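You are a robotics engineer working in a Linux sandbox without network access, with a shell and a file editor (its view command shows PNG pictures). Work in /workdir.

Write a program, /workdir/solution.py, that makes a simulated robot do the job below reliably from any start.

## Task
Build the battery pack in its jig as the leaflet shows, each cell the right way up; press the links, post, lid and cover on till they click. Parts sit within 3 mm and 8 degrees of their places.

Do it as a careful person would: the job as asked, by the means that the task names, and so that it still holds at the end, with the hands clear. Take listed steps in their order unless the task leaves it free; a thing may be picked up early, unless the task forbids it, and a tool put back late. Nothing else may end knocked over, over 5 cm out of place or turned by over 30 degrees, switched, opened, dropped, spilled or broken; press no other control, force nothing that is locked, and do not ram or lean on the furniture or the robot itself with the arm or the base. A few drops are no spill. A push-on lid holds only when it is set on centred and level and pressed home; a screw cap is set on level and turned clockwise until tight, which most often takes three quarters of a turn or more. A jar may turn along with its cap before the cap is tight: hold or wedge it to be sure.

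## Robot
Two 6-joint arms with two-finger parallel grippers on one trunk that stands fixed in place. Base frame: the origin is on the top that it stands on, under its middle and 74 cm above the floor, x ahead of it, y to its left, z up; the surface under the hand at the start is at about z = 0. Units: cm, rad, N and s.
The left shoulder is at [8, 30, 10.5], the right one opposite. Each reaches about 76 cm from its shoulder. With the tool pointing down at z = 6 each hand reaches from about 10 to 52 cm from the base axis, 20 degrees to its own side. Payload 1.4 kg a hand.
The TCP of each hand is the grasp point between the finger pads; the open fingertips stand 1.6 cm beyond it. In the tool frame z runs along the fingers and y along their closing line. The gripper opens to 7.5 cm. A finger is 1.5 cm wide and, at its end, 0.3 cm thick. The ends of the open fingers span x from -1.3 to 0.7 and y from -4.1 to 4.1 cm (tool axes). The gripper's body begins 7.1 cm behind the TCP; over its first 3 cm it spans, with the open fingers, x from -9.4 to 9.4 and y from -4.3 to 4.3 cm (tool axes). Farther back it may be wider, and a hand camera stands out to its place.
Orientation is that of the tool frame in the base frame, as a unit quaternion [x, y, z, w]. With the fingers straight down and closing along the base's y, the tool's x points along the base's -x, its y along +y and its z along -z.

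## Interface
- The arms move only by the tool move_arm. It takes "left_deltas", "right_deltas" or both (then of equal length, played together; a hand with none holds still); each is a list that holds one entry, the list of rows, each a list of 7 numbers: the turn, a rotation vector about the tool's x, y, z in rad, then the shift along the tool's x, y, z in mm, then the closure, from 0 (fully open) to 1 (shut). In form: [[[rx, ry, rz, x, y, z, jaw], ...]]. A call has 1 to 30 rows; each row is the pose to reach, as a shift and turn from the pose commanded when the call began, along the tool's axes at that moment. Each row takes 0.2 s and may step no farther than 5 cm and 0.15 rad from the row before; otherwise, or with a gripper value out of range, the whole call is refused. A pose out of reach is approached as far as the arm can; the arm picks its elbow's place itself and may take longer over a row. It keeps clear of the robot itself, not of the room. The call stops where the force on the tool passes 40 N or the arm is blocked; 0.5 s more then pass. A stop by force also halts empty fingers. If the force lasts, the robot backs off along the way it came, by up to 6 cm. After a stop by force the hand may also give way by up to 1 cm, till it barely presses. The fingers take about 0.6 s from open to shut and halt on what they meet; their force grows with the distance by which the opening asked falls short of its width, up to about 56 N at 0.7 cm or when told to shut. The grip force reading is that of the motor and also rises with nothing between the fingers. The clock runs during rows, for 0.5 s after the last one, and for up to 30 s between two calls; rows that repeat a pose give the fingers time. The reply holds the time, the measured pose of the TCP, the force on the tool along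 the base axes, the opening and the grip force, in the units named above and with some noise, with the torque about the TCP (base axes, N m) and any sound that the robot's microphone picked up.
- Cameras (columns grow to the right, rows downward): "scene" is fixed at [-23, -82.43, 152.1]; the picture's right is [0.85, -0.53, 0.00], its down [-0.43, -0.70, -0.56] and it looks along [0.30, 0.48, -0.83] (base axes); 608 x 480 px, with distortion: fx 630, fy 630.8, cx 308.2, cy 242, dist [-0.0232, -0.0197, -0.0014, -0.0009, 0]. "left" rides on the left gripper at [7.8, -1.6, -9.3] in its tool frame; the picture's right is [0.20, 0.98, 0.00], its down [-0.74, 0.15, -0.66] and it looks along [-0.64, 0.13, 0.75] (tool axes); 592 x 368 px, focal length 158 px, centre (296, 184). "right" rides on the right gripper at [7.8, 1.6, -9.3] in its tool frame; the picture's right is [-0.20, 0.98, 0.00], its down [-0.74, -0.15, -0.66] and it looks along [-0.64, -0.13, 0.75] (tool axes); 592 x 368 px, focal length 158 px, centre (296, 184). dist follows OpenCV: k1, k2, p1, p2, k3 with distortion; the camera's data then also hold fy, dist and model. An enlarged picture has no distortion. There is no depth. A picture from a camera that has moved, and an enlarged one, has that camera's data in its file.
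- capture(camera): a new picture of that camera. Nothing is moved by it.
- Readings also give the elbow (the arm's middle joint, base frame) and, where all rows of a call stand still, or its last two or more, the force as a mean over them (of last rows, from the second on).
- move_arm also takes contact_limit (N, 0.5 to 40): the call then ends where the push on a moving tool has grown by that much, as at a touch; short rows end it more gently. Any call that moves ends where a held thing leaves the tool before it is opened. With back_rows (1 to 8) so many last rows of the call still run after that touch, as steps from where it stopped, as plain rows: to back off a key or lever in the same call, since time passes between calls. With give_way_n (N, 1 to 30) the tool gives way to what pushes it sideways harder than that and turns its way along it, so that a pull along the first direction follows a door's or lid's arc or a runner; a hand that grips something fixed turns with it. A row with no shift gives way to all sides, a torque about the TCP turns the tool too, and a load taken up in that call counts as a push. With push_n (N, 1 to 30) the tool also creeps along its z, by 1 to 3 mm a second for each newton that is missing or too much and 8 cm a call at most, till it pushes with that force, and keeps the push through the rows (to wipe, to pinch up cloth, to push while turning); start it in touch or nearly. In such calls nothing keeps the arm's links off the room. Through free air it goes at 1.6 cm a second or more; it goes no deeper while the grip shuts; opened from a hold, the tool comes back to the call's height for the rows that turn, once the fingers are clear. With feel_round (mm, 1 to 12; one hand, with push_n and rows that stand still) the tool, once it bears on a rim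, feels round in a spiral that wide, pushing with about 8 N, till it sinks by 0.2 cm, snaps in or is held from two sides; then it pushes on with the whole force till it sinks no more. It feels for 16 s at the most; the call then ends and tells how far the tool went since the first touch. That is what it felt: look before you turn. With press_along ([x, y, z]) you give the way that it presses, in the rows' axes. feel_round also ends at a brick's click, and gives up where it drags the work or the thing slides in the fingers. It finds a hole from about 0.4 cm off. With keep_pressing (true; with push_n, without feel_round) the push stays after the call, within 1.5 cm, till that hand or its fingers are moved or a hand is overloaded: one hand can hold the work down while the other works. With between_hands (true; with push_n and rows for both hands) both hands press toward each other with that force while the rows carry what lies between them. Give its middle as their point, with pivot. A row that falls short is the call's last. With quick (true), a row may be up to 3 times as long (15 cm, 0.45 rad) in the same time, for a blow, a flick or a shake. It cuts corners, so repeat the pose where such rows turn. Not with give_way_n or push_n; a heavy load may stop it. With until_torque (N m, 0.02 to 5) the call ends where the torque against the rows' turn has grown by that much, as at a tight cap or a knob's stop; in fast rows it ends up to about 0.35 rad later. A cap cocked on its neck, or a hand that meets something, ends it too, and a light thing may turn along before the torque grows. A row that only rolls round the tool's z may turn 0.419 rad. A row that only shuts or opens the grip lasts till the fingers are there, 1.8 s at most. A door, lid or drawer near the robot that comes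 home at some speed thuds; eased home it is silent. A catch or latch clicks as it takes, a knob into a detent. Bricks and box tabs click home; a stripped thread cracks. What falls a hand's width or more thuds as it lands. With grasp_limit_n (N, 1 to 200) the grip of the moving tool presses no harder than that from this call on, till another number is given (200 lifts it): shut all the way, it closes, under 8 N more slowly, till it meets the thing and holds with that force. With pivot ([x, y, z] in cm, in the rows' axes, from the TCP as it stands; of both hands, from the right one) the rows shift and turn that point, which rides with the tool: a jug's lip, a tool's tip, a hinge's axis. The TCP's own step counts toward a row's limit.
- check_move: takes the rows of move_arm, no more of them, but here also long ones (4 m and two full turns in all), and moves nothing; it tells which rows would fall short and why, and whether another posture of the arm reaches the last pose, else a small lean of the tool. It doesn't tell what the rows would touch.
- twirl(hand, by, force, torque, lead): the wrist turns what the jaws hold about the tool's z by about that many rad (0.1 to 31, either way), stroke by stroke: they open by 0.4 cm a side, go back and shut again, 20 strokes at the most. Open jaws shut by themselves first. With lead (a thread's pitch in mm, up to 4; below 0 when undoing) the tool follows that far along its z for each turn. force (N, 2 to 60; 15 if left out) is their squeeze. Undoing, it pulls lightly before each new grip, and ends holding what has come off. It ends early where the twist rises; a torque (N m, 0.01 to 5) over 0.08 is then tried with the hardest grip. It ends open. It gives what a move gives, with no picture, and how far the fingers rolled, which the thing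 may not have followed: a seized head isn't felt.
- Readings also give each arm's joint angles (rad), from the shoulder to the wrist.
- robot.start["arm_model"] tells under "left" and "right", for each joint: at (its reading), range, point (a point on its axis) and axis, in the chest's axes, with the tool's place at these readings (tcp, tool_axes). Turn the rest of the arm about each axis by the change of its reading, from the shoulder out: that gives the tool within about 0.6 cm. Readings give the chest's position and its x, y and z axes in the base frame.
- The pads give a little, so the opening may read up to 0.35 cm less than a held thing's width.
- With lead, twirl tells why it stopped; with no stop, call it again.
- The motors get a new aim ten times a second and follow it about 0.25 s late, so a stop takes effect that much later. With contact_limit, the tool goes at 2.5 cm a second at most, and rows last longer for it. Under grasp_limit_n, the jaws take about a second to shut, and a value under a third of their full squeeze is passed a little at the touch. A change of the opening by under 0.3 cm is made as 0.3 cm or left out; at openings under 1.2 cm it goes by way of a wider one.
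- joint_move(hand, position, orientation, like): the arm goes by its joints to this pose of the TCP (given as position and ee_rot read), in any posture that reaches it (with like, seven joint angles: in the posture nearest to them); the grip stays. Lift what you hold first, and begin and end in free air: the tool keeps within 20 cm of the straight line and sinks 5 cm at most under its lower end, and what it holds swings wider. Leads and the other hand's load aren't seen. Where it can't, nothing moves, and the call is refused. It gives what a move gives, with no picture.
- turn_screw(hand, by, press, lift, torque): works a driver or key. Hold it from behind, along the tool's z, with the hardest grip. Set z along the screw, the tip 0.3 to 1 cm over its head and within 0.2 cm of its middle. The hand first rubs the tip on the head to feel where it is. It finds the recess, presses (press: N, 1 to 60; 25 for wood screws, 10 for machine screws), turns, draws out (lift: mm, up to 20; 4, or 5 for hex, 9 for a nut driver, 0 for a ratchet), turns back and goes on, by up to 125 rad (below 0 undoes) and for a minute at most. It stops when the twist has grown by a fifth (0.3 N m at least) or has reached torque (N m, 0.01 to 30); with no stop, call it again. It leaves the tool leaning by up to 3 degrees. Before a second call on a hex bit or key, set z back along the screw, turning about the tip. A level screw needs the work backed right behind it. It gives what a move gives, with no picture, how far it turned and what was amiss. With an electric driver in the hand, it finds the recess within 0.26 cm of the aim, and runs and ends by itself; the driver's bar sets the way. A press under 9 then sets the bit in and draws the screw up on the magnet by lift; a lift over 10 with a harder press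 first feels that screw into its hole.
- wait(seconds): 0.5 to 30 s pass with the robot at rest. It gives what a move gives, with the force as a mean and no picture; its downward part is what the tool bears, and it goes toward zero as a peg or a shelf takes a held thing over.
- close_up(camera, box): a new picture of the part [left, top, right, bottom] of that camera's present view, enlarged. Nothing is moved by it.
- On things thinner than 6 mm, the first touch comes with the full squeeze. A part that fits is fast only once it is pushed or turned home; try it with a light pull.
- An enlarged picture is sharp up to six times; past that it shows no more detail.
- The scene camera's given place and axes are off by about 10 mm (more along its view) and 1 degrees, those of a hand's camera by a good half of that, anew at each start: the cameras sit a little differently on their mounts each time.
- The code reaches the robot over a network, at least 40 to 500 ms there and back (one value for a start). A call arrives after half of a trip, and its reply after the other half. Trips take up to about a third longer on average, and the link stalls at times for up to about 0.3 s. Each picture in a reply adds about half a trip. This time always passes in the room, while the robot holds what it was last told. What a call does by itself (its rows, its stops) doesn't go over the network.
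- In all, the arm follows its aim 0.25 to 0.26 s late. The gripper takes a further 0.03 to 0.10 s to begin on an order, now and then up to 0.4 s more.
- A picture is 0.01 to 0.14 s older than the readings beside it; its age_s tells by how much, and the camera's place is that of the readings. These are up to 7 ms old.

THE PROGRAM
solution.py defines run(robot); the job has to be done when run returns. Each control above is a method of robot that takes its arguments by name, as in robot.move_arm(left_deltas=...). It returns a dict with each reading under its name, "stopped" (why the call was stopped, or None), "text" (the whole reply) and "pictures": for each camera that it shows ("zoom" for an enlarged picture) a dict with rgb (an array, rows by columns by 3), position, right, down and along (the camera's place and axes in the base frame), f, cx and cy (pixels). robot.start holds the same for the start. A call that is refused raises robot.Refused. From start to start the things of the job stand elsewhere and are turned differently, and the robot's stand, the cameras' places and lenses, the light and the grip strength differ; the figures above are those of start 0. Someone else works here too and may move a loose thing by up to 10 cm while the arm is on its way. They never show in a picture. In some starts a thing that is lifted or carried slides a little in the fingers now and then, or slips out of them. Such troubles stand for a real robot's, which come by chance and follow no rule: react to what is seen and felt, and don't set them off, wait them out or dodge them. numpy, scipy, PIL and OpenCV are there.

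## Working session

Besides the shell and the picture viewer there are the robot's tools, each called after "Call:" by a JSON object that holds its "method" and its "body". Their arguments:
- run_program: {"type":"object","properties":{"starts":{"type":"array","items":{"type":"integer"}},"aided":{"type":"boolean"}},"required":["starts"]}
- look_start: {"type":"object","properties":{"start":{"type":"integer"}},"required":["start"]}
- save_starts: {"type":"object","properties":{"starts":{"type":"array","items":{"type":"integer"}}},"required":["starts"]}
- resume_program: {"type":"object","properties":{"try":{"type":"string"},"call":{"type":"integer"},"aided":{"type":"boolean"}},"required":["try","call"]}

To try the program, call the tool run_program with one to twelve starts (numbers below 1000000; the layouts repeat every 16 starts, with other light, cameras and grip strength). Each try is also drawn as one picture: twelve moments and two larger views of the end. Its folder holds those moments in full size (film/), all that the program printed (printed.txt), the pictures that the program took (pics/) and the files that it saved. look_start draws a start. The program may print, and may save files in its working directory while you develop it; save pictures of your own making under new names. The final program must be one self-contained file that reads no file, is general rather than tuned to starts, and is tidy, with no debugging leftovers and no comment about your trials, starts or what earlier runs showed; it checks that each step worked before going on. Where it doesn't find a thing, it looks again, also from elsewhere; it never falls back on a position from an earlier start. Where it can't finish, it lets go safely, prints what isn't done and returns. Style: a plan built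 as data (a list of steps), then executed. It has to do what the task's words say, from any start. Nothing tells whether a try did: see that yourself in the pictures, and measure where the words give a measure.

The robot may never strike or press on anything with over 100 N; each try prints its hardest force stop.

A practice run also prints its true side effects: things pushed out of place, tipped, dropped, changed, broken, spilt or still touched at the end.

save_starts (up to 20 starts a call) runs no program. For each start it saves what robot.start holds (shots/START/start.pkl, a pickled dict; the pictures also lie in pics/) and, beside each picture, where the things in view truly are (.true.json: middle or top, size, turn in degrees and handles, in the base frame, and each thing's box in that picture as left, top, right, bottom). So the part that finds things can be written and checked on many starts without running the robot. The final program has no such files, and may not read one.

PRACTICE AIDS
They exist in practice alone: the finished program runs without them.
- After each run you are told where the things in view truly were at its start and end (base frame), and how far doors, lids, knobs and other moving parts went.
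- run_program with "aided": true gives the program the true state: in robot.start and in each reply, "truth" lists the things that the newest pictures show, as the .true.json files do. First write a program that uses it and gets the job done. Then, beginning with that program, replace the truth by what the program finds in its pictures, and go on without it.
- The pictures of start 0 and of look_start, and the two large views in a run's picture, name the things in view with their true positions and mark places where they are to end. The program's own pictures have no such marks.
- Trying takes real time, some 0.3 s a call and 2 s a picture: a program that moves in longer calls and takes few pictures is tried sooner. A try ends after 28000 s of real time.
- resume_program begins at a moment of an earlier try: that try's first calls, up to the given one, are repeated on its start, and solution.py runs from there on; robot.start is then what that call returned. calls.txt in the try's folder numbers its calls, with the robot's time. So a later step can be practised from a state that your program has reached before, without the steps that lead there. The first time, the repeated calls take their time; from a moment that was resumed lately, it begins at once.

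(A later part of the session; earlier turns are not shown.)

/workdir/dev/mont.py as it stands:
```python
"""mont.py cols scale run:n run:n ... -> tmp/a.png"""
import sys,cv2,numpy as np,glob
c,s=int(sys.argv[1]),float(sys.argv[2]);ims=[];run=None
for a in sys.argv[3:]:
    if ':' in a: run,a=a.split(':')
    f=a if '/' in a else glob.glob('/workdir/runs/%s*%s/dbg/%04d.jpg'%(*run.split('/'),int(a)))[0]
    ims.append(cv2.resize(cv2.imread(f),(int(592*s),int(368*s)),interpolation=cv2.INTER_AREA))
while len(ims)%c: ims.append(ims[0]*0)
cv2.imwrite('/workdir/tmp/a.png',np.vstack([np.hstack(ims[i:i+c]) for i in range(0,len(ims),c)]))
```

```bash
cd /workdir && grep -n -E "ACCOMPLISH|RECOVER|NEXT_MOVE|TEXT|END" runs/048_start1661/out.txt | cut -c1-220 | sed -n 1,140p; cat runs/048_start1661/printed.txt | grep -v -E "^(M|P) " | tail -5 | cut -c1-200
```

```text
116:NEXT_MOVE right base (42.41 -21.22 -0.14 y1.3 t0.1) w5.6 tool [ 42.06 -21.23   2.8 ] tilt 20  drop 0.00 final False cpu 0.0/32
129:NEXT_MOVE right base (42.08 -21.29 1.95 y0.9 t1.4) w5.6 tool [ 30.82 -31.59   3.81] tilt 18 (30.86 -31.90 0.38 y-81.5 t0.2) drop 0.00 final True cpu 0.0/35
144:ACCOMPLISH base into the jig ============================== cpu 3.8/36
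145:NEXT_MOVE right sensor (47.86 -44.48 0.29 y1.5 t0.0) w0.8 tool [ 47.86 -44.37   4.79] tilt 6  drop 0.00 final False cpu 0.1/36
160:NEXT_MOVE right sensor (47.85 -44.63 3.28 y91.4 t0.4) w0.8 tool [ 31.07 -33.2    6.09] tilt 6 (31.05 -33.23 1.59 y-81.5 t0.2) drop 0.00 final True cpu 0.1/38
178:ACCOMPLISH heat sensor into its hole ============================== cpu 4.0/40
179:NEXT_MOVE right cell (15.67 6.30 0.00 y-4.3 t0.0) w2.2 tool [15.68  6.29  4.7 ] tilt 0  drop 0.00 final False cpu 0.8/41
190:NEXT_MOVE right cell (15.80 6.39 3.16 y-23.6 t0.3) w2.2 tool [ 28.74 -26.71   5.23] tilt 0 (28.77 -26.75 0.66 y-81.5 t0.3) drop 0.00 final True cpu 0.2/42
212:ACCOMPLISH plus-up cell 1 ============================== cpu 4.2/44
213:NEXT_MOVE right cell (41.97 -9.60 -0.00 y-24.0 t0.0) w2.2 tool [41.98 -9.6   4.7 ] tilt 0  drop 0.00 final False cpu 0.7/45
230:NEXT_MOVE right cell (42.05 -9.64 2.69 y126.2 t0.7) w2.2 tool [ 31.71 -29.1    5.33] tilt 0 (31.71 -29.04 0.68 y-81.4 t0.1) drop 0.00 final True cpu 0.1/48
251:ACCOMPLISH plus-up cell 2 ============================== cpu 4.9/49
252:NEXT_MOVE right cell (28.75 -2.62 0.31 y-4.0 t0.0) w2.2 tool [28.75 -2.62  5.01] tilt 0  drop 0.00 final False cpu 0.6/50
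266:NEXT_MOVE right cell (28.84 -2.60 3.13 y65.9 t0.4) w2.2 tool [ 29.54 -32.16   5.23] tilt 0 (29.55 -32.12 0.65 y-81.4 t0.1) drop 0.00 final True cpu 0.2/52
299:ACCOMPLISH plus-up cell 3 ============================== cpu 4.7/54
300:NEXT_MOVE right cell (35.36 -10.15 0.31 y-20.2 t0.1) w2.2 tool [ 35.37 -10.15   5.01] tilt 0  drop 0.00 final False cpu 0.3/54
314:NEXT_MOVE right cell (35.41 -10.10 3.02 y30.0 t0.2) w2.2 tool [ 32.52 -34.38   5.35] tilt 0 (32.53 -34.43 0.64 y-81.4 t0.2) drop 0.00 final True cpu 0.1/56
336:ACCOMPLISH plus-up cell 4 ============================== cpu 3.6/57
337:NEXT_MOVE right cell (30.66 -15.09 0.32 y-12.1 t0.1) w2.2 tool [ 30.66 -15.09   5.02] tilt 0  drop 0.00 final False cpu 0.4/58
350:NEXT_MOVE right cell (30.61 -15.15 3.20 y58.3 t0.6) w2.2 tool [ 30.33 -37.61   5.21] tilt 1 (30.37 -37.50 0.66 y-81.4 t0.2) drop 0.00 final True cpu 0.2/59
370:ACCOMPLISH plus-up cell 5 ============================== cpu 3.8/61
371:NEXT_MOVE right cell (33.93 -1.94 4.59 y5.6 t180.0) w2.2 tool [33.93 -1.94  4.99] tilt 0  drop 0.00 final False cpu 0.3/62
383:NEXT_MOVE right cell (34.23 -1.91 7.52 y145.6 t178.4) w2.2 tool [ 31.29 -26.41   6.67] tilt 1 (31.31 -26.44 4.94 y-81.4 t179.8) drop 1.45 final True cpu 0.1/63
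403:ACCOMPLISH minus-up cell 1 ============================== cpu 3.8/65
404:NEXT_MOVE right cell (35.93 -14.34 4.60 y-7.3 t180.0) w2.2 tool [ 35.93 -14.34   5.  ] tilt 0  drop 0.00 final False cpu 0.3/65
417:NEXT_MOVE right cell (35.99 -14.39 7.48 y-176.9 t179.3) w2.2 tool [ 29.09 -29.37   6.9 ] tilt 1 (29.15 -29.53 4.97 y-81.5 t179.9) drop 1.45 final True cpu 0.2/67
440:ACCOMPLISH minus-up cell 2 ============================== cpu 3.4/69
441:NEXT_MOVE right cell (33.24 2.18 4.59 y-8.5 t180.0) w2.2 tool [33.24  2.18  4.99] tilt 0  drop 0.00 final False cpu 0.3/69
454:NEXT_MOVE right cell (33.41 2.06 7.30 y121.1 t178.5) w2.2 tool [ 32.15 -31.6    6.84] tilt 2 (32.13 -31.80 4.97 y-81.6 t179.9) drop 1.45 final True cpu 0.2/70
474:ACCOMPLISH minus-up cell 3 ============================== cpu 3.4/72
475:NEXT_MOVE right cell (29.35 -6.76 4.59 y13.3 t180.0) w2.2 tool [29.25 -6.72  4.99] tilt 6  drop 0.00 final False cpu 0.2/72
487:NEXT_MOVE right cell (29.42 -6.92 7.51 y-26.3 t179.3) w2.2 tool [ 29.97 -34.71   6.88] tilt 6 (29.96 -34.85 5.03 y-81.5 t179.8) drop 1.45 final True cpu 0.2/74
491:NEXT_MOVE right cell (29.84 -34.92 10.51 y-92.1 t178.8) w2.2 tool [ 29.93 -35.07   7.53] tilt 6 (29.97 -34.86 5.01 y-81.6 t179.8) drop 1.45 final True cpu 0.3/76
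509:ACCOMPLISH minus-up cell 4 ============================== cpu 5.7/78
510:NEXT_MOVE right cell (29.97 -10.92 4.60 y21.9 t180.0) w2.2 tool [ 29.97 -10.92   5.  ] tilt 0  drop 0.00 final False cpu 0.2/78
522:NEXT_MOVE right cell (30.19 -11.02 7.55 y162.4 t179.4) w2.2 tool [ 32.9  -37.31   7.06] tilt 0 (32.92 -37.15 4.99 y-81.6 t179.8) drop 1.80 final True cpu 0.1/79
523:TEXT t: 524.0 / left_position: [24.7, 41.55, 17.6] / left_ee_rot: [-0.268, 0.963, -0.003, 0.013] / left_ft_force: [-0.5, -0.2, 0.2] / left_torque: [0.01, 0.0, 0.01] / left_finger_gap: 0.0 / left_grip_force: 29.8 / le
525:RECOVER 1
540:NEXT_MOVE right cell (43.01 -19.09 1.12 y-6.6 t90.0) w2.2 tool [ 42.94 -19.09   2.24] tilt 42  drop 0.00 final False cpu 0.1/82
563:NEXT_MOVE right cell (43.07 -19.25 1.18 y-8.1 t88.1) w2.2 tool [ 43.06 -19.25   1.99] tilt 38  drop 0.00 final False cpu 4.8/92
588:NEXT_MOVE right cell (43.10 -19.19 1.03 y-8.1 t88.0) w2.2 tool [ 43.09 -19.19   1.84] tilt 38  drop 0.00 final False cpu 4.9/102
609:NEXT_MOVE right cell (43.07 -19.25 1.14 y-8.3 t88.2) w2.2 tool [ 43.06 -19.25   1.94] tilt 38  drop 0.00 final False cpu 4.8/112
632:NEXT_MOVE right cell (43.07 -19.25 1.14 y-7.1 t89.6) w2.2 tool [ 43.08 -19.25   1.95] tilt 36  drop 0.00 final False cpu 4.7/122
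653:NEXT_MOVE right cell (43.08 -19.24 1.13 y-8.0 t88.3) w2.2 tool [ 42.93 -19.6    2.18] tilt 47  drop 0.00 final False cpu 5.3/132
672:NEXT_MOVE right cell (43.11 -19.12 1.08 y-8.0 t87.9) w2.2 tool [ 42.95 -19.48   2.14] tilt 48  drop 0.00 final False cpu 5.6/143
691:NEXT_MOVE right cell (43.10 -19.13 1.13 y-7.9 t88.1) w2.2 tool [ 42.94 -19.5    2.18] tilt 48  drop 0.00 final False cpu 5.2/153
710:NEXT_MOVE right cell (43.12 -19.09 1.06 y-7.8 t88.0) w2.2 tool [ 43.11 -19.08   1.87] tilt 38  drop 0.00 final False cpu 5.5/163
733:NEXT_MOVE right cell (43.09 -19.22 1.09 y-8.1 t88.2) w2.2 tool [ 42.93 -19.58   2.14] tilt 47  drop 0.00 final False cpu 5.3/174
754:NEXT_MOVE right cell (42.99 -19.27 1.36 y-5.5 t91.9) w2.2 tool [ 43.   -18.88   2.42] tilt 44  drop 0.00 final False cpu 5.1/184
774:NEXT_MOVE right cell (43.08 -19.25 1.15 y-8.1 t88.3) w2.2 tool [ 42.93 -19.61   2.2 ] tilt 47  drop 0.00 final False cpu 5.1/193
795:NEXT_MOVE right cell (43.12 -19.09 1.08 y-7.9 t88.1) w2.2 tool [ 42.96 -19.45   2.14] tilt 47  drop 0.00 final False cpu 5.5/203
816:NEXT_MOVE right cell (43.09 -19.10 1.08 y-8.0 t87.9) w2.2 tool [ 43.69 -19.18   2.07] tilt 17  drop 0.00 final False cpu 10.4/219
841:NEXT_MOVE right cell (42.98 -19.06 3.76 y-7.3 t90.0) w2.2 tool [14.5 -0.   2.2] tilt 15 (14.50 -0.64 1.12 y90.0 t90.0) drop 0.00 final False cpu 10.0/233
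849:NEXT_MOVE right cell (14.50 -0.64 1.12 y90.0 t90.0) w2.2 tool [14.5  -0.71  1.86] tilt 42  drop 0.00 final False cpu 0.2/234
868:NEXT_MOVE right cell (15.05 -0.63 1.12 y89.5 t90.0) w2.2 tool [15.05 -0.7   1.87] tilt 42  drop 0.00 final False cpu 0.2/239
880:NEXT_MOVE right cell (14.98 -0.55 1.12 y89.3 t90.0) w2.2 tool [14.98 -0.62  1.86] tilt 42  drop 0.00 final False cpu 6.1/250
892:NEXT_MOVE right cell (15.01 -0.60 1.12 y89.5 t90.0) w2.2 tool [15.01 -0.66  1.86] tilt 42  drop 0.00 final False cpu 5.8/259
912:NEXT_MOVE right cell (15.01 -0.57 1.12 y89.5 t90.0) w2.2 tool [15.01 -0.64  1.86] tilt 42  drop 0.00 final False cpu 5.7/270
930:NEXT_MOVE right cell (14.98 -0.58 1.13 y89.4 t90.3) w2.2 tool [15.37 -0.65  2.18] tilt 45  drop 0.00 final False cpu 5.2/280
947:NEXT_MOVE right cell (15.01 -0.56 1.12 y89.4 t90.0) w2.2 tool [14.63 -0.62  2.18] tilt 46  drop 0.00 final False cpu 5.5/290
982:NEXT_MOVE right cell (14.67 -0.60 1.12 y89.7 t90.0) w2.2 tool [15.05 -0.67  2.17] tilt 46  drop 0.00 final False cpu 5.3/303
1000:NEXT_MOVE right cell (14.84 -0.61 1.12 y89.3 t90.0) w2.2 tool [15.22 -0.68  2.18] tilt 46  drop 0.00 final False cpu 5.7/314
1019:NEXT_MOVE right cell (14.84 -0.61 1.10 y89.3 t90.2) w2.2 tool [14.84 -0.68  1.85] tilt 42  drop 0.00 final False cpu 5.6/324
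1039:NEXT_MOVE right cell (14.82 -0.60 1.12 y89.4 t90.0) w2.2 tool [14.43 -0.66  2.18] tilt 46  drop 0.00 final False cpu 5.9/335
1055:NEXT_MOVE right cell (14.92 -0.58 1.12 y89.5 t90.0) w2.2 tool [14.53 -0.65  2.17] tilt 46  drop 0.00 final False cpu 5.2/344
1069:NEXT_MOVE right cell (14.84 -0.62 1.12 y89.4 t90.0) w2.2 tool [14.69 -0.52  1.97] tilt 31  drop 0.00 final False cpu 5.3/353
1090:NEXT_MOVE right cell (14.83 -0.62 1.12 y89.4 t90.0) w2.2 tool [14.98 -0.52  1.97] tilt 31  drop 0.00 final False cpu 5.2/363
1119:NEXT_MOVE right cell (14.86 -0.61 1.12 y89.4 t90.0) w2.2 tool [14.71 -0.51  1.97] tilt 31  drop 0.00 final False cpu 5.6/375
1139:NEXT_MOVE right cell (14.82 -0.57 1.12 y89.4 t90.0) w2.2 tool [14.97 -0.47  1.97] tilt 31  drop 0.00 final False cpu 5.7/386
1181:NEXT_MOVE right cell (14.80 -0.60 1.12 y89.3 t90.0) w2.2 tool [15.18 -0.68  2.17] tilt 46  drop 0.00 final False cpu 6.6/402
1199:NEXT_MOVE right cell (14.82 -0.61 1.12 y89.3 t90.0) w2.2 tool [14.67 -0.51  1.97] tilt 31  drop 0.00 final False cpu 5.5/412
1225:NEXT_MOVE right cell (14.78 -0.63 1.12 y89.3 t90.0) w2.2 tool [14.93 -0.53  1.97] tilt 31  drop 0.00 final False cpu 5.7/423
1252:NEXT_MOVE right cell (14.86 -0.65 1.12 y89.4 t90.0) w2.2 tool [14.47 -0.72  2.18] tilt 46  drop 0.00 final False cpu 5.4/434
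1266:NEXT_MOVE right cell (14.78 -0.62 1.12 y89.3 t90.0) w2.2 tool [15.16 -0.69  2.18] tilt 46  drop 0.00 final False cpu 6.3/444
1280:NEXT_MOVE right cell (14.82 -0.59 1.12 y89.3 t90.0) w2.2 tool [14.97 -0.49  1.97] tilt 31  drop 0.00 final False cpu 6.2/454
1310:NEXT_MOVE right cell (14.89 -0.68 1.12 y89.2 t90.0) w2.2 tool [14.74 -0.57  1.98] tilt 31  drop 0.00 final False cpu 5.3/465
1320:RECOVER 2
1324:RECOVER 3
1328:END real 4220 cpu 468
minus-up cell 5: stopped in row 13 (right hand): the held thing left the tool; the commanded pose is now the measured one
Stopped: too many tries. Not done: minus-up cell 5, link 1, link 2, link 3, link 4, terminal post, lid, contact cover.
```

```bash
cd /workdir && python3 dev/mont.py 2 1 runs/048_start1661/dbg/0190.jpg runs/048_start1661/dbg/0198.jpg runs/048_start1661/dbg/0204.jpg runs/048_start1661/dbg/0208.jpg runs/048_start1661/dbg/0214.jpg; cat dev/hooks.py; cat dev/common.py
```

```text
# ================================================================ development only
import pickle, time, os
np.set_printoptions(precision=2, suppress=True, linewidth=220)
_out = open('out.txt', 'w'); _count = itertools.count(); os.makedirs('dbg', exist_ok=True); DEV = {}; FULL = list(PLAN)
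def dbg(*a): print(*a, file=_out, flush=True)
def brief(T): return '(%.2f %.2f %.2f y%.1f t%.1f)' % (*T[:3, 3], math.degrees(math.atan2(T[1, 0], T[0, 0]) if abs(T[2, 2]) > .5 else math.atan2(T[1, 2], T[0, 2])), math.degrees(math.acos(np.clip(T[2, 2], -1, 1))))
_measure = Sight.measure
def measure(self, arm, picture, thing, others=None, hint=None):
    s = _measure(self, arm, picture, thing, others, hint); n = next(_count)
    im = np.ascontiguousarray(picture.rgb[:, :, ::-1]); oth = self.others(arm, thing) if others is None else others
    exp = s.pose @ inverse(nudge(s.evidence[2]))
    for M, col, sp in ((exp, (0, 255, 255), 12), (s.pose, (255, 0, 255), 4)):
        for u, v in np.rint(picture.project(carry(M, picture.outline(thing.shape, M, oth, sp)[0]))).astype(int): im[v, u:u + 2] = col
    text = '%d %s %s e%.2f p%.2f' % (n, arm.side[0], thing.kind.name, s.edges, s.paint) + ' askew' * thing.askew
    cv2.putText(im, text, (3, 14), 0, .5, (0, 255, 255), 1); cv2.imwrite('dbg/%04d.jpg' % n, im)
    dbg('  M', text, 'OK' if s.good else '--', brief(arm.eye() @ s.pose), 'step', s.evidence[2] * [57.3, 57.3, 57.3, 10, 10, 10])
    return s
Sight.measure = measure
def save(w, name):
    r = w.robot; w.robot = None
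    for a in w.arms: a.robot = None
    w.planner()
    st = dict(arms=[{k: v for k, v in a.__dict__.items() if k not in ('held',)} for a in w.arms], spread=w.belief.spread, askew=[t.askew for t in w.things], heights=w.ground.heights,
              things=[(t.pose, None if t.holder is None else ('arm', w.arms.index(t.holder)) if t.holder in w.arms else ('thing', w.things.index(t.holder))) for t in w.things])
    pickle.dump(st, open(name, 'wb')); w.robot = r
    for a in w.arms: a.robot = r
_note = Arm.note
def note(self, reply):
    _note(self, reply); DEV['reply'] = reply
    if reply.get('truth'): DEV['truth'] = reply['truth']
Arm.note = note
_play = Arm.play
def play(self, rows, **o):
    try: return _play(self, rows, **o)
    finally:
        r = DEV['reply']; P = self.place(); snd = [l for l in r['text'].split('\n') if any(k in l for k in ('sound', 'click', 'thud', 'heard'))]
        dbg('  P %s t%.1f n%d' % (self.side[0], r['t'], len(rows)), P[:3, 3], 'off', (P[:3, 3] - self.place(rows[-1] if DEV.get('want') is None else DEV['want'])[:3, 3]) * 10, 'c' if DEV.pop('want', None) is None else 'w', 'F', np.round(r[self.side + '_ft_force']), 'g%.2f' % self.gap, (r['stopped'] or '')[:150].replace('the force on the tool changed by as much as was asked; the commanded pose now lies on the row', 'TOUCH')[:110], *snd)
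Arm.play = play
def traced(cls, name, show):
    f = getattr(cls, name)
    def g(self, *a, **k):
        t = time.process_time()
        try: r = f(self, *a, **k)
        except Trouble as e: dbg('TROUBLE in', name, e); raise
        s = show(self, a, r)
        if s is not None: dbg(name.upper(), s, 'cpu %.1f/%.0f' % (time.process_time() - t, time.process_time()))
        return r
    setattr(cls, name, g)
traced(Planner, 'next_move', lambda s, a, m: 'NONE' if m is None else '%s %s %s w%.1f tool %s tilt %.0f %s drop %.2f final %s' % (m.arm.side, m.thing.kind.name, brief(m.thing.place()), m.grasp.width, m.tool[:3, 3], math.degrees(math.acos(min(1, -m.tool[2, 2]))), '' if m.target is None else brief(m.target), m.drop, m.final))
traced(Builder, 'view', lambda s, a, r: 'missing ' + ' '.join(t.kind.name for t in s.things if t.pose is None))
traced(Builder, 'inspect', lambda s, a, r: a[2].name)
traced(Builder, 'accomplish', lambda s, a, r: save(s, 'state_%02d.pkl' % [x.name for x in FULL].index(a[0].name)) or a[0].name + ' ' + '=' * 30)
traced(Builder, 'begin', lambda s, a, r: save(s, 'state.pkl') or '')
_lead = Arm.lead
def lead(self, rows, *a, **o):
    DEV['want'] = rows[-1] if len(rows) <= 30 else None
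    return _lead(self, rows, *a, **o)
Arm.lead = lead

_truth = open('truth.txt', 'w')
class Spy:
    def __init__(self, r): self.r = r; self.start = r.start; self.Refused = r.Refused
    def __getattr__(self, k):
        f = getattr(self.r, k)
        def g(**a):
            try: rep = f(**a)
            except self.Refused as e: dbg('REFUSED', k, e); raise
            if k != 'move_arm' and rep.get('truth'):
                print(rep.get('t'), a.get('camera'), '|'.join('%s %s y%s t%s' % (t['name'], t.get('centre'), t.get('yaw'), t.get('tilt')) for t in rep['truth']), file=_truth, flush=True)
            if k == 'move_arm' and (rep['stopped'] and 'as much as' not in rep['stopped'] or 'short' in rep['text']): dbg('TEXT', rep['text'].replace('\n', ' / ')[:1500])
            return rep
        return g
_run = run
def run(robot):
    t = time.time(); _run(Spy(robot)); dbg('END real %.0f cpu %.0f' % (time.time() - t, time.process_time()))
_next = Planner.next_move
def next_move(self, *a):
    m = _next(self, *a)
    if m is None: save(DEV['w'], 'state_hopeless%d.pkl' % DEV['w'].daring)
    return m
Planner.next_move = next_move
_init = Builder.__init__
def init(self, r): _init(self, r); DEV['w'] = self
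Builder.__init__ = init
_recover = Builder.recover
def recover(self):
    DEV['nrec'] = DEV.get('nrec', 0) + 1; save(self, 'trouble_%02d.pkl' % DEV['nrec']); dbg('RECOVER', DEV['nrec']); return _recover(self)
Builder.recover = recover

NAMES = {'cell': 'green cell', 'base': 'pack base', 'link': 'cell link', 'sensor': 'heat sensor', 'post': 'post', 'lid': 'lid', 'cover': 'cover', 'jig': 'jig'}
def true_of(t):
    c = [np.array(x['centre']) for x in DEV.get('truth', []) if NAMES[t.kind.name] in x['name'] and 'centre' in x]
    return min(c, key=lambda p: length(p - t.middle())) if c else None
_guide = Builder.guide_in
def guide_in(self, arm, seat, *a):
    t, b = arm.held, self.one(BASE); T, B = true_of(t), true_of(b)
    if T is not None and B is not None and t is not b:
        e = (t.middle() - b.middle()) - (T - B); R = arm.place()[:3, :3]
        dbg('RELERR', arm.side[0], t.kind.name, 'up' if t.place()[2, 2] > 0 else 'down', 'tool', np.round(10 * e @ R, 1), 'base', np.round(10 * e @ b.place()[:3, :3], 1), 'baseerr', np.round(10 * (b.middle() - B), 1))
    return _guide(self, arm, seat, *a)
Builder.guide_in = guide_in
_ease = Builder.ease_down
def ease_down(arm, seat, goal, enough):
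    h = _ease(arm, seat, goal, enough); dbg('EASE %s %.2f %s' % (arm.held.kind.name, h, 'in' if arm.clicked or h <= max(goal, enough) else 'STUCK')); return h
Builder.ease_down = staticmethod(ease_down)
_snote = Spy.__getattr__
def _getattr(self, k):
    g = _snote(self, k)
    def f(**a):
        rep = g(**a)
        if rep.get('truth'): DEV['truth'] = rep['truth']
        return rep
    return f
Spy.__getattr__ = _getattr
import sys,pickle,glob,json,time,os
sys.path.insert(0,'/workdir')
import tools
for _f in sorted(glob.glob('/workdir/src/?_*.py')): exec(compile(open(_f).read(),_f,'exec'))
np.set_printoptions(precision=3,suppress=True,linewidth=200)
def overlay(p,items,k=1,others=()):
    im=cv2.resize(np.ascontiguousarray(p.rgb[:,:,::-1]),None,fx=k,fy=k,interpolation=cv2.INTER_CUBIC)
    for sh,M in items:
        P,_=p.outline(sh,M,others,3)
        for u,v in np.rint((p.project(carry(M,P))+0.5)*k-0.5).astype(int): im[v,u]=(255,0,255);im[v,u+1]=(255,255,255)
    return im
def fitdims(make,par,views,fixed=(),reaches=(5,4,3,3,2.5,2,2,2),sd=.3,quiet=False):
    """views: dicts p,key,arg,pre(optional pose between key pose and object),others ; poses: dict key->[M,M0,sd6]"""
    views,poses=views;par=dict(par);keys=[k for k in par if k not in fixed];p0=np.array([par[k] for k in keys]);nk=len(keys);pk=list(poses)
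    for rc in reaches:
        N=nk+6*len(pk);H=np.zeros((N,N));b=np.zeros(N);qs=[];cache={}
        H[:nk,:nk]+=np.eye(nk)/sd**2;b[:nk]+=(np.array([par[k] for k in keys])-p0)/sd**2
        for v in views:
            a=v.get('arg')
            if a not in cache:
                sh=make(par,a);cache[a]=sh,np.array([(make(dict(par,**{k:par[k]+1e-4}),a).edges[:,:6]-sh.edges[:,:6])/1e-4 for k in keys])
            sh,dE=cache[a];p=v['p'];M=poses[v['key']][0];P,al=p.outline(sh,M,v.get('others',()),3)
            if 'keep' in v: k_=v['keep'](P);P,al=P[k_],al[k_]
            E=sh.edges;D=E[:,3:6]-E[:,:3];t=np.clip(((P[:,None]-E[:,:3])*D).sum(2)/np.maximum((D*D).sum(1),1e-12),0,1)
            e=length(E[:,:3]+t[...,None]*D-P[:,None]).argmin(1);t=t[np.arange(len(P)),e]
            S=carry(M,P);px=p.project(S);n=unit(p.project(carry(M,P+.01*al))-px)[:,::-1]*[1,-1];off,w=p.nearest_edges(px,n,rc);r=-off
            g=p.focal/S[:,2:]*np.c_[n,-(n*S[:,:2]).sum(1)/S[:,2]]@M[:3,:3]
            J=np.c_[((dE[:,e,:3]+t[:,None]*(dE[:,e,3:]-dE[:,e,:3]))*g).sum(2).T,np.cross(P,g),g];sc=max(.8,rc/2.5);W=w/(1+(r/sc)**2)**2/sc**2*.3
            ix=np.r_[np.arange(nk),nk+6*pk.index(v['key'])+np.arange(6)];H[np.ix_(ix,ix)]+=J.T@(J*W[:,None]);b[ix]+=J.T@(W*r);qs.append((w*(np.abs(r)<1)).mean())
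        for i,k in enumerate(pk):
            M,M0,s=poses[k];ix=nk+6*i+np.arange(6);H[ix,ix]+=1/np.array(s)**2;b[ix]+=offset(M0,M)/np.array(s)**2
        x=-np.linalg.solve(H,b)
        for k,d in zip(keys,x): par[k]+=d
        for i,k in enumerate(pk): poses[k][0]=poses[k][0]@nudge(x[nk+6*i:nk+6*i+6])
    s=np.sqrt(np.diag(np.linalg.inv(H)))
    if not quiet: print('q',np.round(np.percentile(qs,[0,10,50,90]),2),', '.join('%s=%.3f(%.0f)'%(k,par[k],1000*e) for k,e in zip(keys,s)))
    return par
def load(name):
    st=pickle.load(open(name,'rb'))
    class R: start=pickle.load(open('/workdir/shots/0/start.pkl','rb'))
    w=Builder(R)
    for a,d in zip(w.arms,st['arms']): a.__dict__.update(d)
    w.belief.spread=st['spread'];w.ground.heights=st['heights']
    for t,(p,h) in zip(w.things,st['things']):
        t.pose=p;t.holder=None if h is None else (w.arms if h[0]=='arm' else w.things)[h[1]]
        if h and h[0]=='arm': t.holder.held=t
    for t,a in zip(w.things,st.get('askew',[])): t.askew=a
    return w
def brief(T): return '(%.2f %.2f %.2f y%.1f t%.1f)' % (*T[:3, 3], math.degrees(math.atan2(T[1, 0], T[0, 0]) if abs(T[2, 2]) > .5 else math.atan2(T[1, 2], T[0, 2])), math.degrees(math.acos(np.clip(T[2, 2], -1, 1))))
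import re,functools
@functools.cache
def shots(run):
    """(file, json, side, gap, time) of every picture that the program took"""
    fs=sorted(glob.glob(run+'/pics/*.png'),key=lambda f:int(os.path.basename(f).split('_')[0]))[3:]
    P=[(float(m.group(2)),m.group(1),float(m.group(3))) for m in (re.match(r'  P (.) t([\d.]+).* g([-\d.]+) ',l) for l in open(run+'/out.txt')) if m]
    ts=[float(l.split()[1]) for l in open(run+'/calls.txt') if 'close_up' in l or 'capture' in l];out=[]
    for f,t in zip(fs,ts):
        last=[g for g in P if g[0]<=t+.05][-1];out.append((f,json.load(open(f[:-3]+'json')),last[1],last[2],t))
    return out
def at(w,run,n):
    """arm and n-th picture of a run; sets the arm's joints and gap"""
    f,d,side,gap,t=shots(run)[n];d=dict(d,rgb=cv2.imread(f)[:,:,::-1].copy())
    cam=np.eye(4);cam[:3,:3]=np.c_[d['right'],d['down'],d['along']];cam[:3,3]=d['position'];cam=squared(cam)
    arm=w.arms[side=='r'];arm.gap=gap;arm.joints=arm.joints_at_look=backward(arm.side,cam@inverse(camera_mount(arm.side)))
    p=Picture(d,arm.balance,arm.table);p.covered=p.mask([(finger_solids(arm.gap,-6.9)+[GRIPPER_BODY],inverse(arm.mount()))],1+p.focal/200);return arm,p
def showing(w,run,point,radius,t0=0,t1=1e9,off=110,big=40):
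    ns=[]
    for n,(f,d,side,gap,t) in enumerate(shots(run)):
        if n<2 or not t0<=t<=t1 or 'zoom' not in f: continue
        arm=w.arms[side=='r'];cam=np.eye(4);cam[:3,:3]=np.c_[d['right'],d['down'],d['along']];cam[:3,3]=d['position']
        v=carry(inverse(arm.eye(backward(arm.side,squared(cam)@inverse(camera_mount(arm.side))))),np.array([point],float))[0]
        if v[2]>5 and abs(v[:2]/v[2]*d['f']+[d['cx'],d['cy']]-[296,184]).max()<off and d['f']*radius/v[2]>big: ns.append(n)
    return ns
```

View /workdir/tmp/a.png

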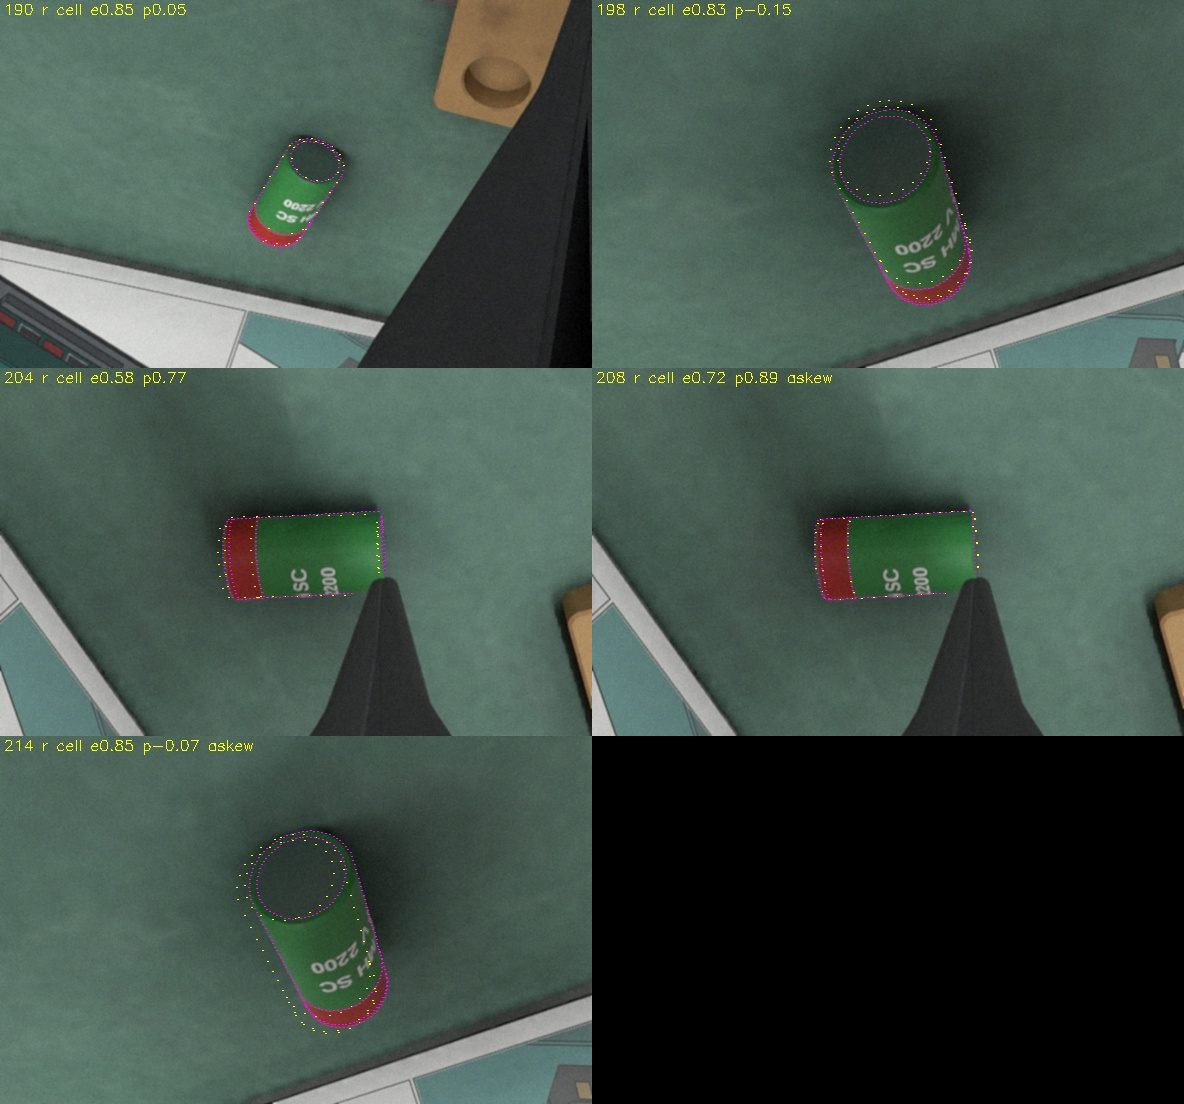

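```bash
cd /workdir && sed -n '523,590p;841,912p' runs/048_start1661/out.txt | cut -c1-170
```

```text
TEXT t: 524.0 / left_position: [24.7, 41.55, 17.6] / left_ee_rot: [-0.268, 0.963, -0.003, 0.013] / left_ft_force: [-0.5, -0.2, 0.2] / left_torque: [0.01, 0.0, 0.01] / lef
  P r t524.0 n31 [ 31.2  -19.75  14.35] off [-15.96 176.79  29.83] c F [1. 1. 1.] g0.00 stopped in row 13 (right hand): the held thing left the tool; the commanded pose i
RECOVER 1
  P l t524.9 n1 [22.93 42.48 17.88] off [0.04 0.24 2.61] c F [-1. -0.  0.] g0.00 
  P r t525.7 n1 [ 31.2  -19.71  14.33] off [ 0.01  0.38 -0.2 ] c F [0. 1. 0.] g0.00 
  P r t527.8 n7 [ 18.17 -19.5   12.72] off [-0.62 -0.63 -0.85] w F [ 1. -1.  1.] g0.00 
VIEW missing cell cpu 0.4/80
  P r t529.9 n4 [ 21.65 -15.7   16.84] off [-0.37  0.46 -1.69] w F [-4. -3. -3.] g0.00 
  M 189 r rack e0.93 p0.90 OK (31.91 -6.46 0.00 y98.6 t0.2) step [ 0.19  0.05  0.04 -0.16  1.38 -0.57]
  M 190 r cell e0.85 p0.05 OK (43.04 -19.09 1.08 y-6.6 t90.1) step [-0.66  0.09  0.01  0.41 -0.    0.98]
  M 191 r cell e0.21 p0.08 askew -- (41.35 -19.03 1.70 y167.9 t38.5) step [-1.77 -1.52  0.01  1.63 -1.82  0.7 ]
  M 192 r cell e0.23 p0.04 askew -- (41.30 -19.01 1.85 y165.1 t38.6) step [-1.12 -0.12 -0.    1.31 -0.02  0.85]
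  M 193 r cell e0.83 p0.08 askew -- (43.14 -19.10 0.99 y-6.7 t90.0) step [ 0.39 -1.54 -0.    2.16  0.34 -1.99]
  M 194 r cell e0.87 p0.08 askew -- (43.10 -19.10 1.03 y-6.6 t90.1) step [ 0.04 -0.1   0.    0.35  0.04 -0.39]
  M 195 r cell e0.17 p-0.11 askew -- (42.51 -19.42 0.81 y-167.8 t30.1) step [-2.8   0.17  0.    0.59 -1.27 -0.56]
  M 196 r cell e0.19 p-0.02 askew -- (42.72 -19.10 0.81 y-173.4 t30.6) step [-8.22  0.5   0.02 -2.12 -2.94  1.26]
VIEW missing  cpu 1.7/82
NEXT_MOVE right cell (43.01 -19.09 1.12 y-6.6 t90.0) w2.2 tool [ 42.94 -19.09   2.24] tilt 42  drop 0.00 final False cpu 0.1/82
  P r t536.5 n18 [ 42.86 -19.01   9.28] off [-0.74  0.73  0.39] w F [2. 1. 1.] g0.00 
  P r t537.5 n1 [ 42.85 -19.01   9.27] off [0.49 1.67 6.68] c F [0. 0. 1.] g3.69 
  M 197 r sensor stand e0.81 p0.54 OK (47.97 -44.67 0.11 y98.6 t0.2) step [-0.09  0.13 -0.05 -0.77 -0.28  1.16]
  M 198 r cell e0.83 p-0.15 -- (43.24 -19.17 1.12 y-7.1 t89.8) step [ 0.49 -0.23  0.01 -0.05 -0.46  2.43]
  M 199 r cell e0.15 p-0.26 askew -- (43.25 -20.16 0.31 y-152.0 t46.6) step [-4.86  3.92 -0.    1.7  -0.28  1.06]
  M 200 r cell e0.27 p-0.25 askew -- (43.41 -19.77 -0.46 y-157.1 t55.3) step [-11.84  -7.79  -0.    -7.7   -3.    -3.16]
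  M 201 r cell e0.56 p-0.29 askew -- (43.06 -19.17 0.61 y-175.7 t24.8) step [ 1.74 -2.5  -0.    0.46 -0.04  3.46]
  M 202 r cell e0.56 p-0.33 askew -- (43.42 -19.24 0.45 y-171.5 t24.8) step [-0.05  0.01 -0.01 -3.75  1.17 -0.02]
VIEW missing cell cpu 1.5/84
  P r t540.5 n1 [ 42.85 -18.93   9.1 ] off [1.53 1.88 6.21] c F [1. 0. 1.] g0.00 
  P r t547.4 n30 [ 41.79 -24.94  13.89] off [ 1.17 -1.69 -0.45] w F [-1.  0.  0.] g0.00 
  M 203 r rack e0.95 p0.93 OK (31.98 -6.49 0.05 y98.5 t0.2) step [ 0.13  0.05 -0.03 -0.63  0.69 -0.13]
  M 204 r cell e0.58 p0.77 -- (43.06 -19.24 1.16 y-7.1 t89.8) step [-2.3  -0.22 -0.01 -0.4  -1.32 -1.54]
  M 205 r cell e0.52 p0.29 -- (46.40 -19.70 1.24 y172.9 t90.1) step [-4.62  0.13  0.   -1.19 -0.88 -0.21]
  M 206 r cell e0.15 p0.32 -- (43.18 -20.45 1.11 y18.6 t90.0) step [ 6.07 -0.    0.    0.13  3.35  1.16]
  M 207 r cell e0.66 p0.83 askew OK (43.02 -19.31 1.29 y-6.7 t90.2) step [ 1.1  -3.29  0.   -0.26 -0.88 -1.09]
  M 208 r cell e0.72 p0.89 askew OK (43.08 -19.25 1.17 y-8.1 t88.1) step [-1.31  2.07 -0.   -1.15 -0.71  0.46]
  M 209 r cell e0.66 p0.88 askew OK (43.06 -19.28 1.22 y-8.0 t88.1) step [ 5.12 -4.84  0.   -8.28 -4.29 -1.72]
  M 210 r cell e0.72 p0.89 askew OK (43.08 -19.25 1.17 y-8.1 t88.1) step [-0.06  0.03 -0.   -0.56 -0.34  0.05]
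  M 211 r cell e0.53 p0.69 askew -- (42.84 -19.63 1.88 y-3.2 t96.7) step [  3.23  -8.13   0.01 -11.02  -7.35   1.61]
  M 212 r cell e0.70 p0.79 askew OK (42.95 -19.42 1.49 y-5.3 t92.7) step [-2.11  4.05  0.   -3.74 -2.07  1.39]
VIEW missing  cpu 2.6/87
NEXT_MOVE right cell (43.07 -19.25 1.18 y-8.1 t88.1) w2.2 tool [ 43.06 -19.25   1.99] tilt 38  drop 0.00 final False cpu 4.8/92
  P r t562.1 n30 [ 43.12 -19.11   9.28] off [0.61 1.44 2.91] w F [0. 0. 2.] g0.00 
  P r t563.1 n1 [ 43.06 -19.04   9.1 ] off [1.01 0.55 6.01] c F [1. 0. 1.] g3.69 
  M 213 r sensor stand e0.87 p0.51 OK (48.05 -44.58 0.09 y98.8 t0.2) step [-0.13  0.07  0.09  0.06 -1.3   0.91]
  M 214 r cell e0.85 p-0.07 askew -- (43.19 -19.03 1.12 y-7.0 t89.7) step [ 1.09 -1.6   0.   -0.6  -2.35  0.82]
  M 215 r cell e0.23 p-0.09 askew -- (42.77 -19.08 0.16 y-179.0 t30.4) step [ 2.07 -1.65  0.    0.52  0.08 -1.28]
  M 216 r cell e0.22 p-0.13 askew -- (42.71 -19.08 0.17 y-174.8 t31.2) step [ 0.01 -0.82  0.    0.63 -0.07 -0.16]
  M 217 r cell e0.27 p0.08 askew -- (43.81 -19.68 -0.55 y-150.8 t48.1) step [-14.09   1.84  -0.01  -7.83  -0.89  -0.57]
  M 218 r cell e0.32 p0.12 askew -- (43.93 -19.71 -0.61 y-169.5 t46.1) step [ 0.74  2.04 -0.   -1.28  0.53  0.42]
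  M 219 r cell e0.27 p-0.11 askew -- (42.57 -19.05 0.11 y-179.6 t39.8) step [ 0.64 -2.18 -0.   -2.57  0.23 -1.37]
  M 220 r cell e0.28 p-0.10 askew -- (42.60 -19.07 0.08 y-178.6 t40.5) step [ 0.21 -0.67 -0.   -0.42  0.22  0.01]
VIEW missing cell cpu 2.3/94
  P r t566.9 n1 [ 42.95 -19.12   8.91] off [0.81 0.55 5.01] c F [-1.  0.  0.] g0.00 
  P r t573.8 n30 [ 41.66 -24.89  13.74] off [-0.   -0.55 -1.97] w F [-5. -1. -4.] g0.00 
  M 221 r rack e0.95 p0.91 OK (31.99 -6.47 0.06 y98.5 t0.1) step [ 0.1   0.01 -0.03 -0.34  0.52 -0.01]
  M 222 r cell e0.56 p0.76 -- (43.06 -19.24 1.13 y-7.0 t90.0) step [-0.39 -0.02 -0.   -0.07 -0.62 -1.23]
  M 223 r cell e0.57 p0.76 -- (43.06 -19.23 1.12 y-7.1 t89.9) step [-18.96  -0.07  -0.01   0.01  -8.49  -0.03]
  M 224 r cell e0.56 p0.76 -- (43.05 -19.25 1.13 y-6.9 t90.0) step [14.34 -0.01 -0.   -0.11  7.24  2.  ]
  M 225 r cell e0.70 p0.87 askew OK (43.10 -19.20 1.04 y-8.1 t88.0) step [-2.68 -1.88 -0.    2.5   0.46 -1.41]
  M 226 r cell e0.70 p0.86 askew OK (43.10 -19.20 1.05 y-8.2 t88.0) step [-0.01  0.01 -0.    0.09  0.05 -0.  ]
  M 227 r cell e0.64 p0.88 askew OK (43.16 -19.18 0.99 y-9.8 t85.3) step [ 7.01 -3.19  0.   -6.21 -1.9  -1.9 ]
  M 228 r cell e0.70 p0.86 askew OK (43.10 -19.20 1.05 y-8.2 t88.0) step [ 1.6  -2.65 -0.    0.6   0.35 -0.49]
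  M 229 r cell e0.60 p0.81 askew -- (43.05 -19.45 1.50 y-8.1 t88.0) step [-7.09 -3.58  0.   -4.72 -6.85  1.72]
  M 230 r cell e0.58 p0.81 askew -- (43.03 -19.28 1.19 y-6.3 t91.2) step [ 1.86 -3.15  0.   -3.05 -1.71 -0.53]
VIEW missing  cpu 2.5/97
NEXT_MOVE right cell (43.10 -19.19 1.03 y-8.1 t88.0) w2.2 tool [ 43.09 -19.19   1.84] tilt 38  drop 0.00 final False cpu 4.9/102
  P r t588.5 n30 [ 43.13 -19.12   9.11] off [0.45 0.67 2.72] w F [-0. -0.  1.] g0.00 
  P r t589.5 n1 [ 43.01 -19.12   8.88] off [ 0.37 -0.35  5.35] c F [-0. -1. -0.] g3.69 
NEXT_MOVE right cell (42.98 -19.06 3.76 y-7.3 t90.0) w2.2 tool [14.5 -0.   2.2] tilt 15 (14.50 -0.64 1.12 y90.0 t90.0) drop 0.00 final False cpu 10.0/233
  P r t921.6 n30 [14.67 -0.04  4.93] off [ 1.78 -0.32 -2.68] w F [1. 2. 1.] g2.11 
  M 399 r cell e0.88 p-0.27 -- (14.68 -0.69 3.89 y90.1 t90.6) step [-0.46  0.11 -0.   -0.17  0.05 -0.25]
  P r t923.4 n4 [14.56  0.04  2.73] off [ 0.53  0.24 -0.56] w F [1. 1. 1.] g2.11 
  P r t925.0 n4 [14.55  0.13  2.27] off [0.48 1.19 3.34] w F [1. 1. 6.] g2.11 
  P r t925.9 n1 [14.68  0.15  2.3 ] off [1.24 0.12 0.35] c F [ 2.  3. -0.] g2.11 
  P r t926.9 n1 [14.65  0.18  2.3 ] off [0.97 0.42 0.36] c F [ 1.  2. -0.] g2.81 
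  P r t928.5 n5 [14.79  0.29  5.52] off [1.37 1.11 2.15] w F [ 1. -0. -2.] g2.81 
NEXT_MOVE right cell (14.50 -0.64 1.12 y90.0 t90.0) w2.2 tool [14.5  -0.71  1.86] tilt 42  drop 0.00 final False cpu 0.2/234
  P r t929.6 n1 [14.79  0.29  5.52] off [-0.84 -1.04 -4.41] c F [-0.  1. -1.] g2.81 
  P r t932.4 n10 [14.38 -0.65  8.79] off [-1.18  0.58 -0.68] w F [0. 1. 2.] g2.81 
  P r t933.4 n1 [14.32 -0.74  8.67] off [0.11 0.29 3.92] c F [1. 1. 1.] g3.72 
  M 400 r rack e0.98 p0.94 OK (32.09 -6.27 0.15 y98.5 t0.5) step [-0.33 -0.39  0.01  1.44 -0.56  0.88]
  M 401 r cell e0.86 p-0.15 -- (14.70 -0.57 1.15 y89.9 t89.8) step [ 0.12 -0.21  0.02 -0.3  -1.97  0.72]
VIEW missing cell cpu 1.5/236
  P r t944.0 n35 [ 22.69 -39.36  16.91] off [ 0.33  1.38 -1.26] c F [-1.  1. -1.] g3.72 
  P l t950.3 n27 [10.97 10.43 16.8 ] off [ 0.37  1.24 -2.22] w F [ 0.  2. -1.] g0.00 
  M 402 l cell e0.81 p0.52 OK (15.07 -0.67 1.31 y89.5 t90.4) step [-0.65  0.44 -0.05 -1.86  0.06  0.8 ]
  M 403 l cell e0.24 p0.36 -- (14.46 -0.18 1.12 y23.6 t89.9) step [ 1.7  -0.1  -0.02 -0.04 -0.15  1.66]
  M 404 l cell e0.33 p0.03 -- (14.28 0.74 1.10 y10.3 t90.0) step [ 1.19  0.04  0.05  0.21  1.29 -1.  ]
  M 405 l cell e0.81 p0.54 askew OK (15.05 -0.65 1.35 y89.4 t90.7) step [ 1.7   5.59  0.01 -4.51  1.23  0.62]
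  M 406 l cell e0.83 p0.54 askew OK (15.06 -0.66 1.33 y89.4 t90.7) step [ 0.    0.03 -0.   -0.22  0.08 -0.12]
  M 407 l cell e0.24 p0.32 askew -- (14.69 0.09 0.95 y-139.9 t59.9) step [-0.42  0.2   0.04 -0.61 -1.28 -0.59]
  M 408 l cell e0.29 p0.24 askew -- (14.68 -0.40 1.05 y-140.6 t59.7) step [ 0.74  0.16 -0.08  2.51  3.64 -2.21]
  M 409 l cell e0.19 p0.32 askew -- (14.52 -0.84 1.53 y69.0 t97.1) step [ 5.92  1.33 -0.04  0.15  2.04  3.99]
  M 410 l cell e0.48 p0.41 askew -- (14.94 -0.70 1.42 y84.4 t95.7) step [15.27  1.18 -0.08 -0.74  3.45  2.93]
VIEW missing  cpu 2.5/239
NEXT_MOVE right cell (15.05 -0.63 1.12 y89.5 t90.0) w2.2 tool [15.05 -0.7   1.87] tilt 42  drop 0.00 final False cpu 0.2/239
  P l t959.8 n27 [22.95 42.47 17.3 ] off [ 0.17 -0.17 -1.12] w F [ 2.  0. -0.] g0.00 
  P r t968.3 n34 [15.16 -0.9   8.67] off [ 2.64 -1.24  3.57] c F [0. 1. 1.] g3.72 
  M 411 r rack e0.97 p0.95 OK (32.04 -6.33 0.05 y98.6 t0.3) step [-0.09 -0.21  0.03  0.93  0.01 -0.05]
  M 412 r cell e0.86 p-0.11 -- (14.70 -0.57 1.15 y89.9 t89.8) step [-0.44 -0.23  0.04 -0.3   3.56  0.57]
VIEW missing cell cpu 1.7/242
  P r t978.7 n34 [ 22.62 -39.36  17.03] off [-0.07  1.68 -0.21] c F [-3.  2. -3.] g3.72 
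  P l t985.0 n27 [10.76 10.63 17.13] off [-1.46  3.6   2.06] w F [-1.  2. -0.] g0.00 
  M 413 l cell e0.81 p0.58 OK (15.02 -0.55 1.13 y89.3 t90.1) step [-2.82  0.05 -0.02 -0.07 -1.52  0.31]
  M 414 l cell e0.17 p0.23 -- (14.07 -0.25 1.10 y49.9 t90.0) step [ 1.79 -0.01  0.02  0.15  0.36 -0.51]
  M 415 l cell e0.34 p0.06 -- (14.13 0.81 1.14 y1.7 t89.8) step [ 2.8  -0.21 -0.04 -0.15 -3.17  5.79]
VIEW missing  cpu 1.0/243
NEXT_MOVE right cell (14.98 -0.55 1.12 y89.3 t90.0) w2.2 tool [14.98 -0.62  1.86] tilt 42  drop 0.00 final False cpu 6.1/250
  P l t998.8 n27 [22.97 42.24 17.5 ] off [ 0.41 -2.5   0.64] w F [-0. -0.  0.] g0.00 
  P r t1007.1 n34 [14.95 -0.66  8.64] off [1.2  0.35 3.23] c F [-1. -1.  1.] g3.72 
  M 416 r rack e0.97 p0.94 OK (32.05 -6.39 0.03 y98.6 t0.3) step [-0.01 -0.04  0.04  0.29 -0.01 -0.23]
  M 417 r cell e0.85 p-0.11 -- (14.69 -0.58 1.15 y90.0 t89.9) step [-0.7  -0.12  0.03 -0.33  2.95 -0.38]
VIEW missing cell cpu 1.4/252
  P r t1017.5 n34 [ 22.68 -39.33  16.85] off [ 0.48  2.16 -2.15] c F [ 0.  1. -1.] g3.72 
  P l t1023.9 n27 [10.74 10.44 16.62] off [-1.41  1.77 -3.05] w F [-1.  1. -1.] g0.00 
  M 418 l cell e0.17 p0.48 -- (14.19 -0.56 1.12 y43.6 t90.0) step [-3.11  0.05  0.   -0.05 -0.77 -3.08]
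  M 419 l cell e0.85 p0.54 OK (15.01 -0.60 1.14 y89.5 t90.1) step [ 0.71  0.12 -0.   -0.18  0.06 -0.03]
  M 420 l cell e0.18 p0.30 -- (14.58 -1.22 1.12 y68.5 t90.0) step [ 1.71  0.01 -0.01 -0.04 -0.94 -1.27]
VIEW missing  cpu 1.0/253
NEXT_MOVE right cell (15.01 -0.60 1.12 y89.5 t90.0) w2.2 tool [15.01 -0.66  1.86] tilt 42  drop 0.00 final False cpu 5.8/259
  P l t1037.4 n27 [22.94 42.35 17.35] off [ 0.16 -1.47 -1.04] w F [ 0. -0.  0.] g0.00 
  P r t1045.7 n34 [14.88 -0.64  8.79] off [0.27 1.05 4.75] c F [2. 2. 2.] g3.72 
  M 421 r rack e0.97 p0.94 OK (32.07 -6.35 0.09 y98.6 t0.4) step [-0.16 -0.12  0.07  0.73 -0.22  0.33]
  M 422 r cell e0.86 p-0.11 -- (14.65 -0.58 1.16 y89.9 t89.9) step [-0.38 -0.18  0.04 -0.42  3.57  0.16]
  M 423 r cell e0.87 p-0.09 askew -- (14.65 -0.58 1.17 y89.9 t89.8) step [ 0.36 -0.42  0.   -1.39  0.89  2.17]
  M 424 r cell e0.86 p-0.09 askew -- (14.65 -0.58 1.17 y89.9 t89.8) step [ 0.01 -0.    0.01 -0.02  0.01  0.02]
VIEW missing cell cpu 1.7/261
  P r t1056.2 n34 [ 22.44 -39.46  16.95] off [-1.75  0.88 -1.14] c F [-2.  2. -3.] g3.72 
  P l t1062.6 n27 [11.04 10.13 16.98] off [ 1.61 -1.24  0.64] w F [ 0.  1. -2.] g0.00 
  M 425 l cell e0.80 p0.54 OK (15.01 -0.57 1.14 y89.5 t90.1) step [-0.47  0.1  -0.   -0.21 -0.23  0.21]
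  M 426 l cell e0.12 p0.23 -- (14.02 -0.29 1.13 y43.6 t90.0) step [ 3.69 -0.03 -0.04 -0.1  -2.26 -0.14]
  M 427 l cell e0.25 p0.09 -- (14.50 0.73 1.12 y5.7 t90.0) step [ 0.49  0.01 -0.02 -0.04 -1.6   1.94]
  M 428 l cell e0.83 p0.57 askew OK (14.99 -0.54 1.20 y89.4 t90.3) step [ 2.75  5.9  -0.02 -8.32  2.97 -1.2 ]
  M 429 l cell e0.81 p0.56 askew OK (15.01 -0.57 1.15 y89.4 t90.2) step [-0.02  0.06 -0.02 -0.51  0.18 -0.26]
  M 430 l cell e0.23 p0.27 askew -- (13.81 1.04 2.30 y35.8 t63.0) step [ 4.34 -2.67 -0.    1.22  1.55  0.08]
  M 431 l cell e0.26 p0.26 askew -- (13.97 0.95 2.34 y37.9 t65.9) step [ 1.89 -2.9  -0.01  0.04  1.69  0.92]
  M 432 l cell e0.45 p0.44 askew -- (14.50 -0.42 2.80 y81.5 t115.1) step [-3.18 -3.99  0.02 -0.77 -0.92  0.78]
  M 433 l cell e0.44 p0.48 askew -- (14.52 -0.47 2.73 y81.3 t115.1) step [-0.15 -0.07 -0.   -0.87  0.22 -0.03]
VIEW missing  cpu 1.9/264
NEXT_MOVE right cell (15.01 -0.57 1.12 y89.5 t90.0) w2.2 tool [15.01 -0.64  1.86] tilt 42  drop 0.00 final False cpu 5.7/270
```

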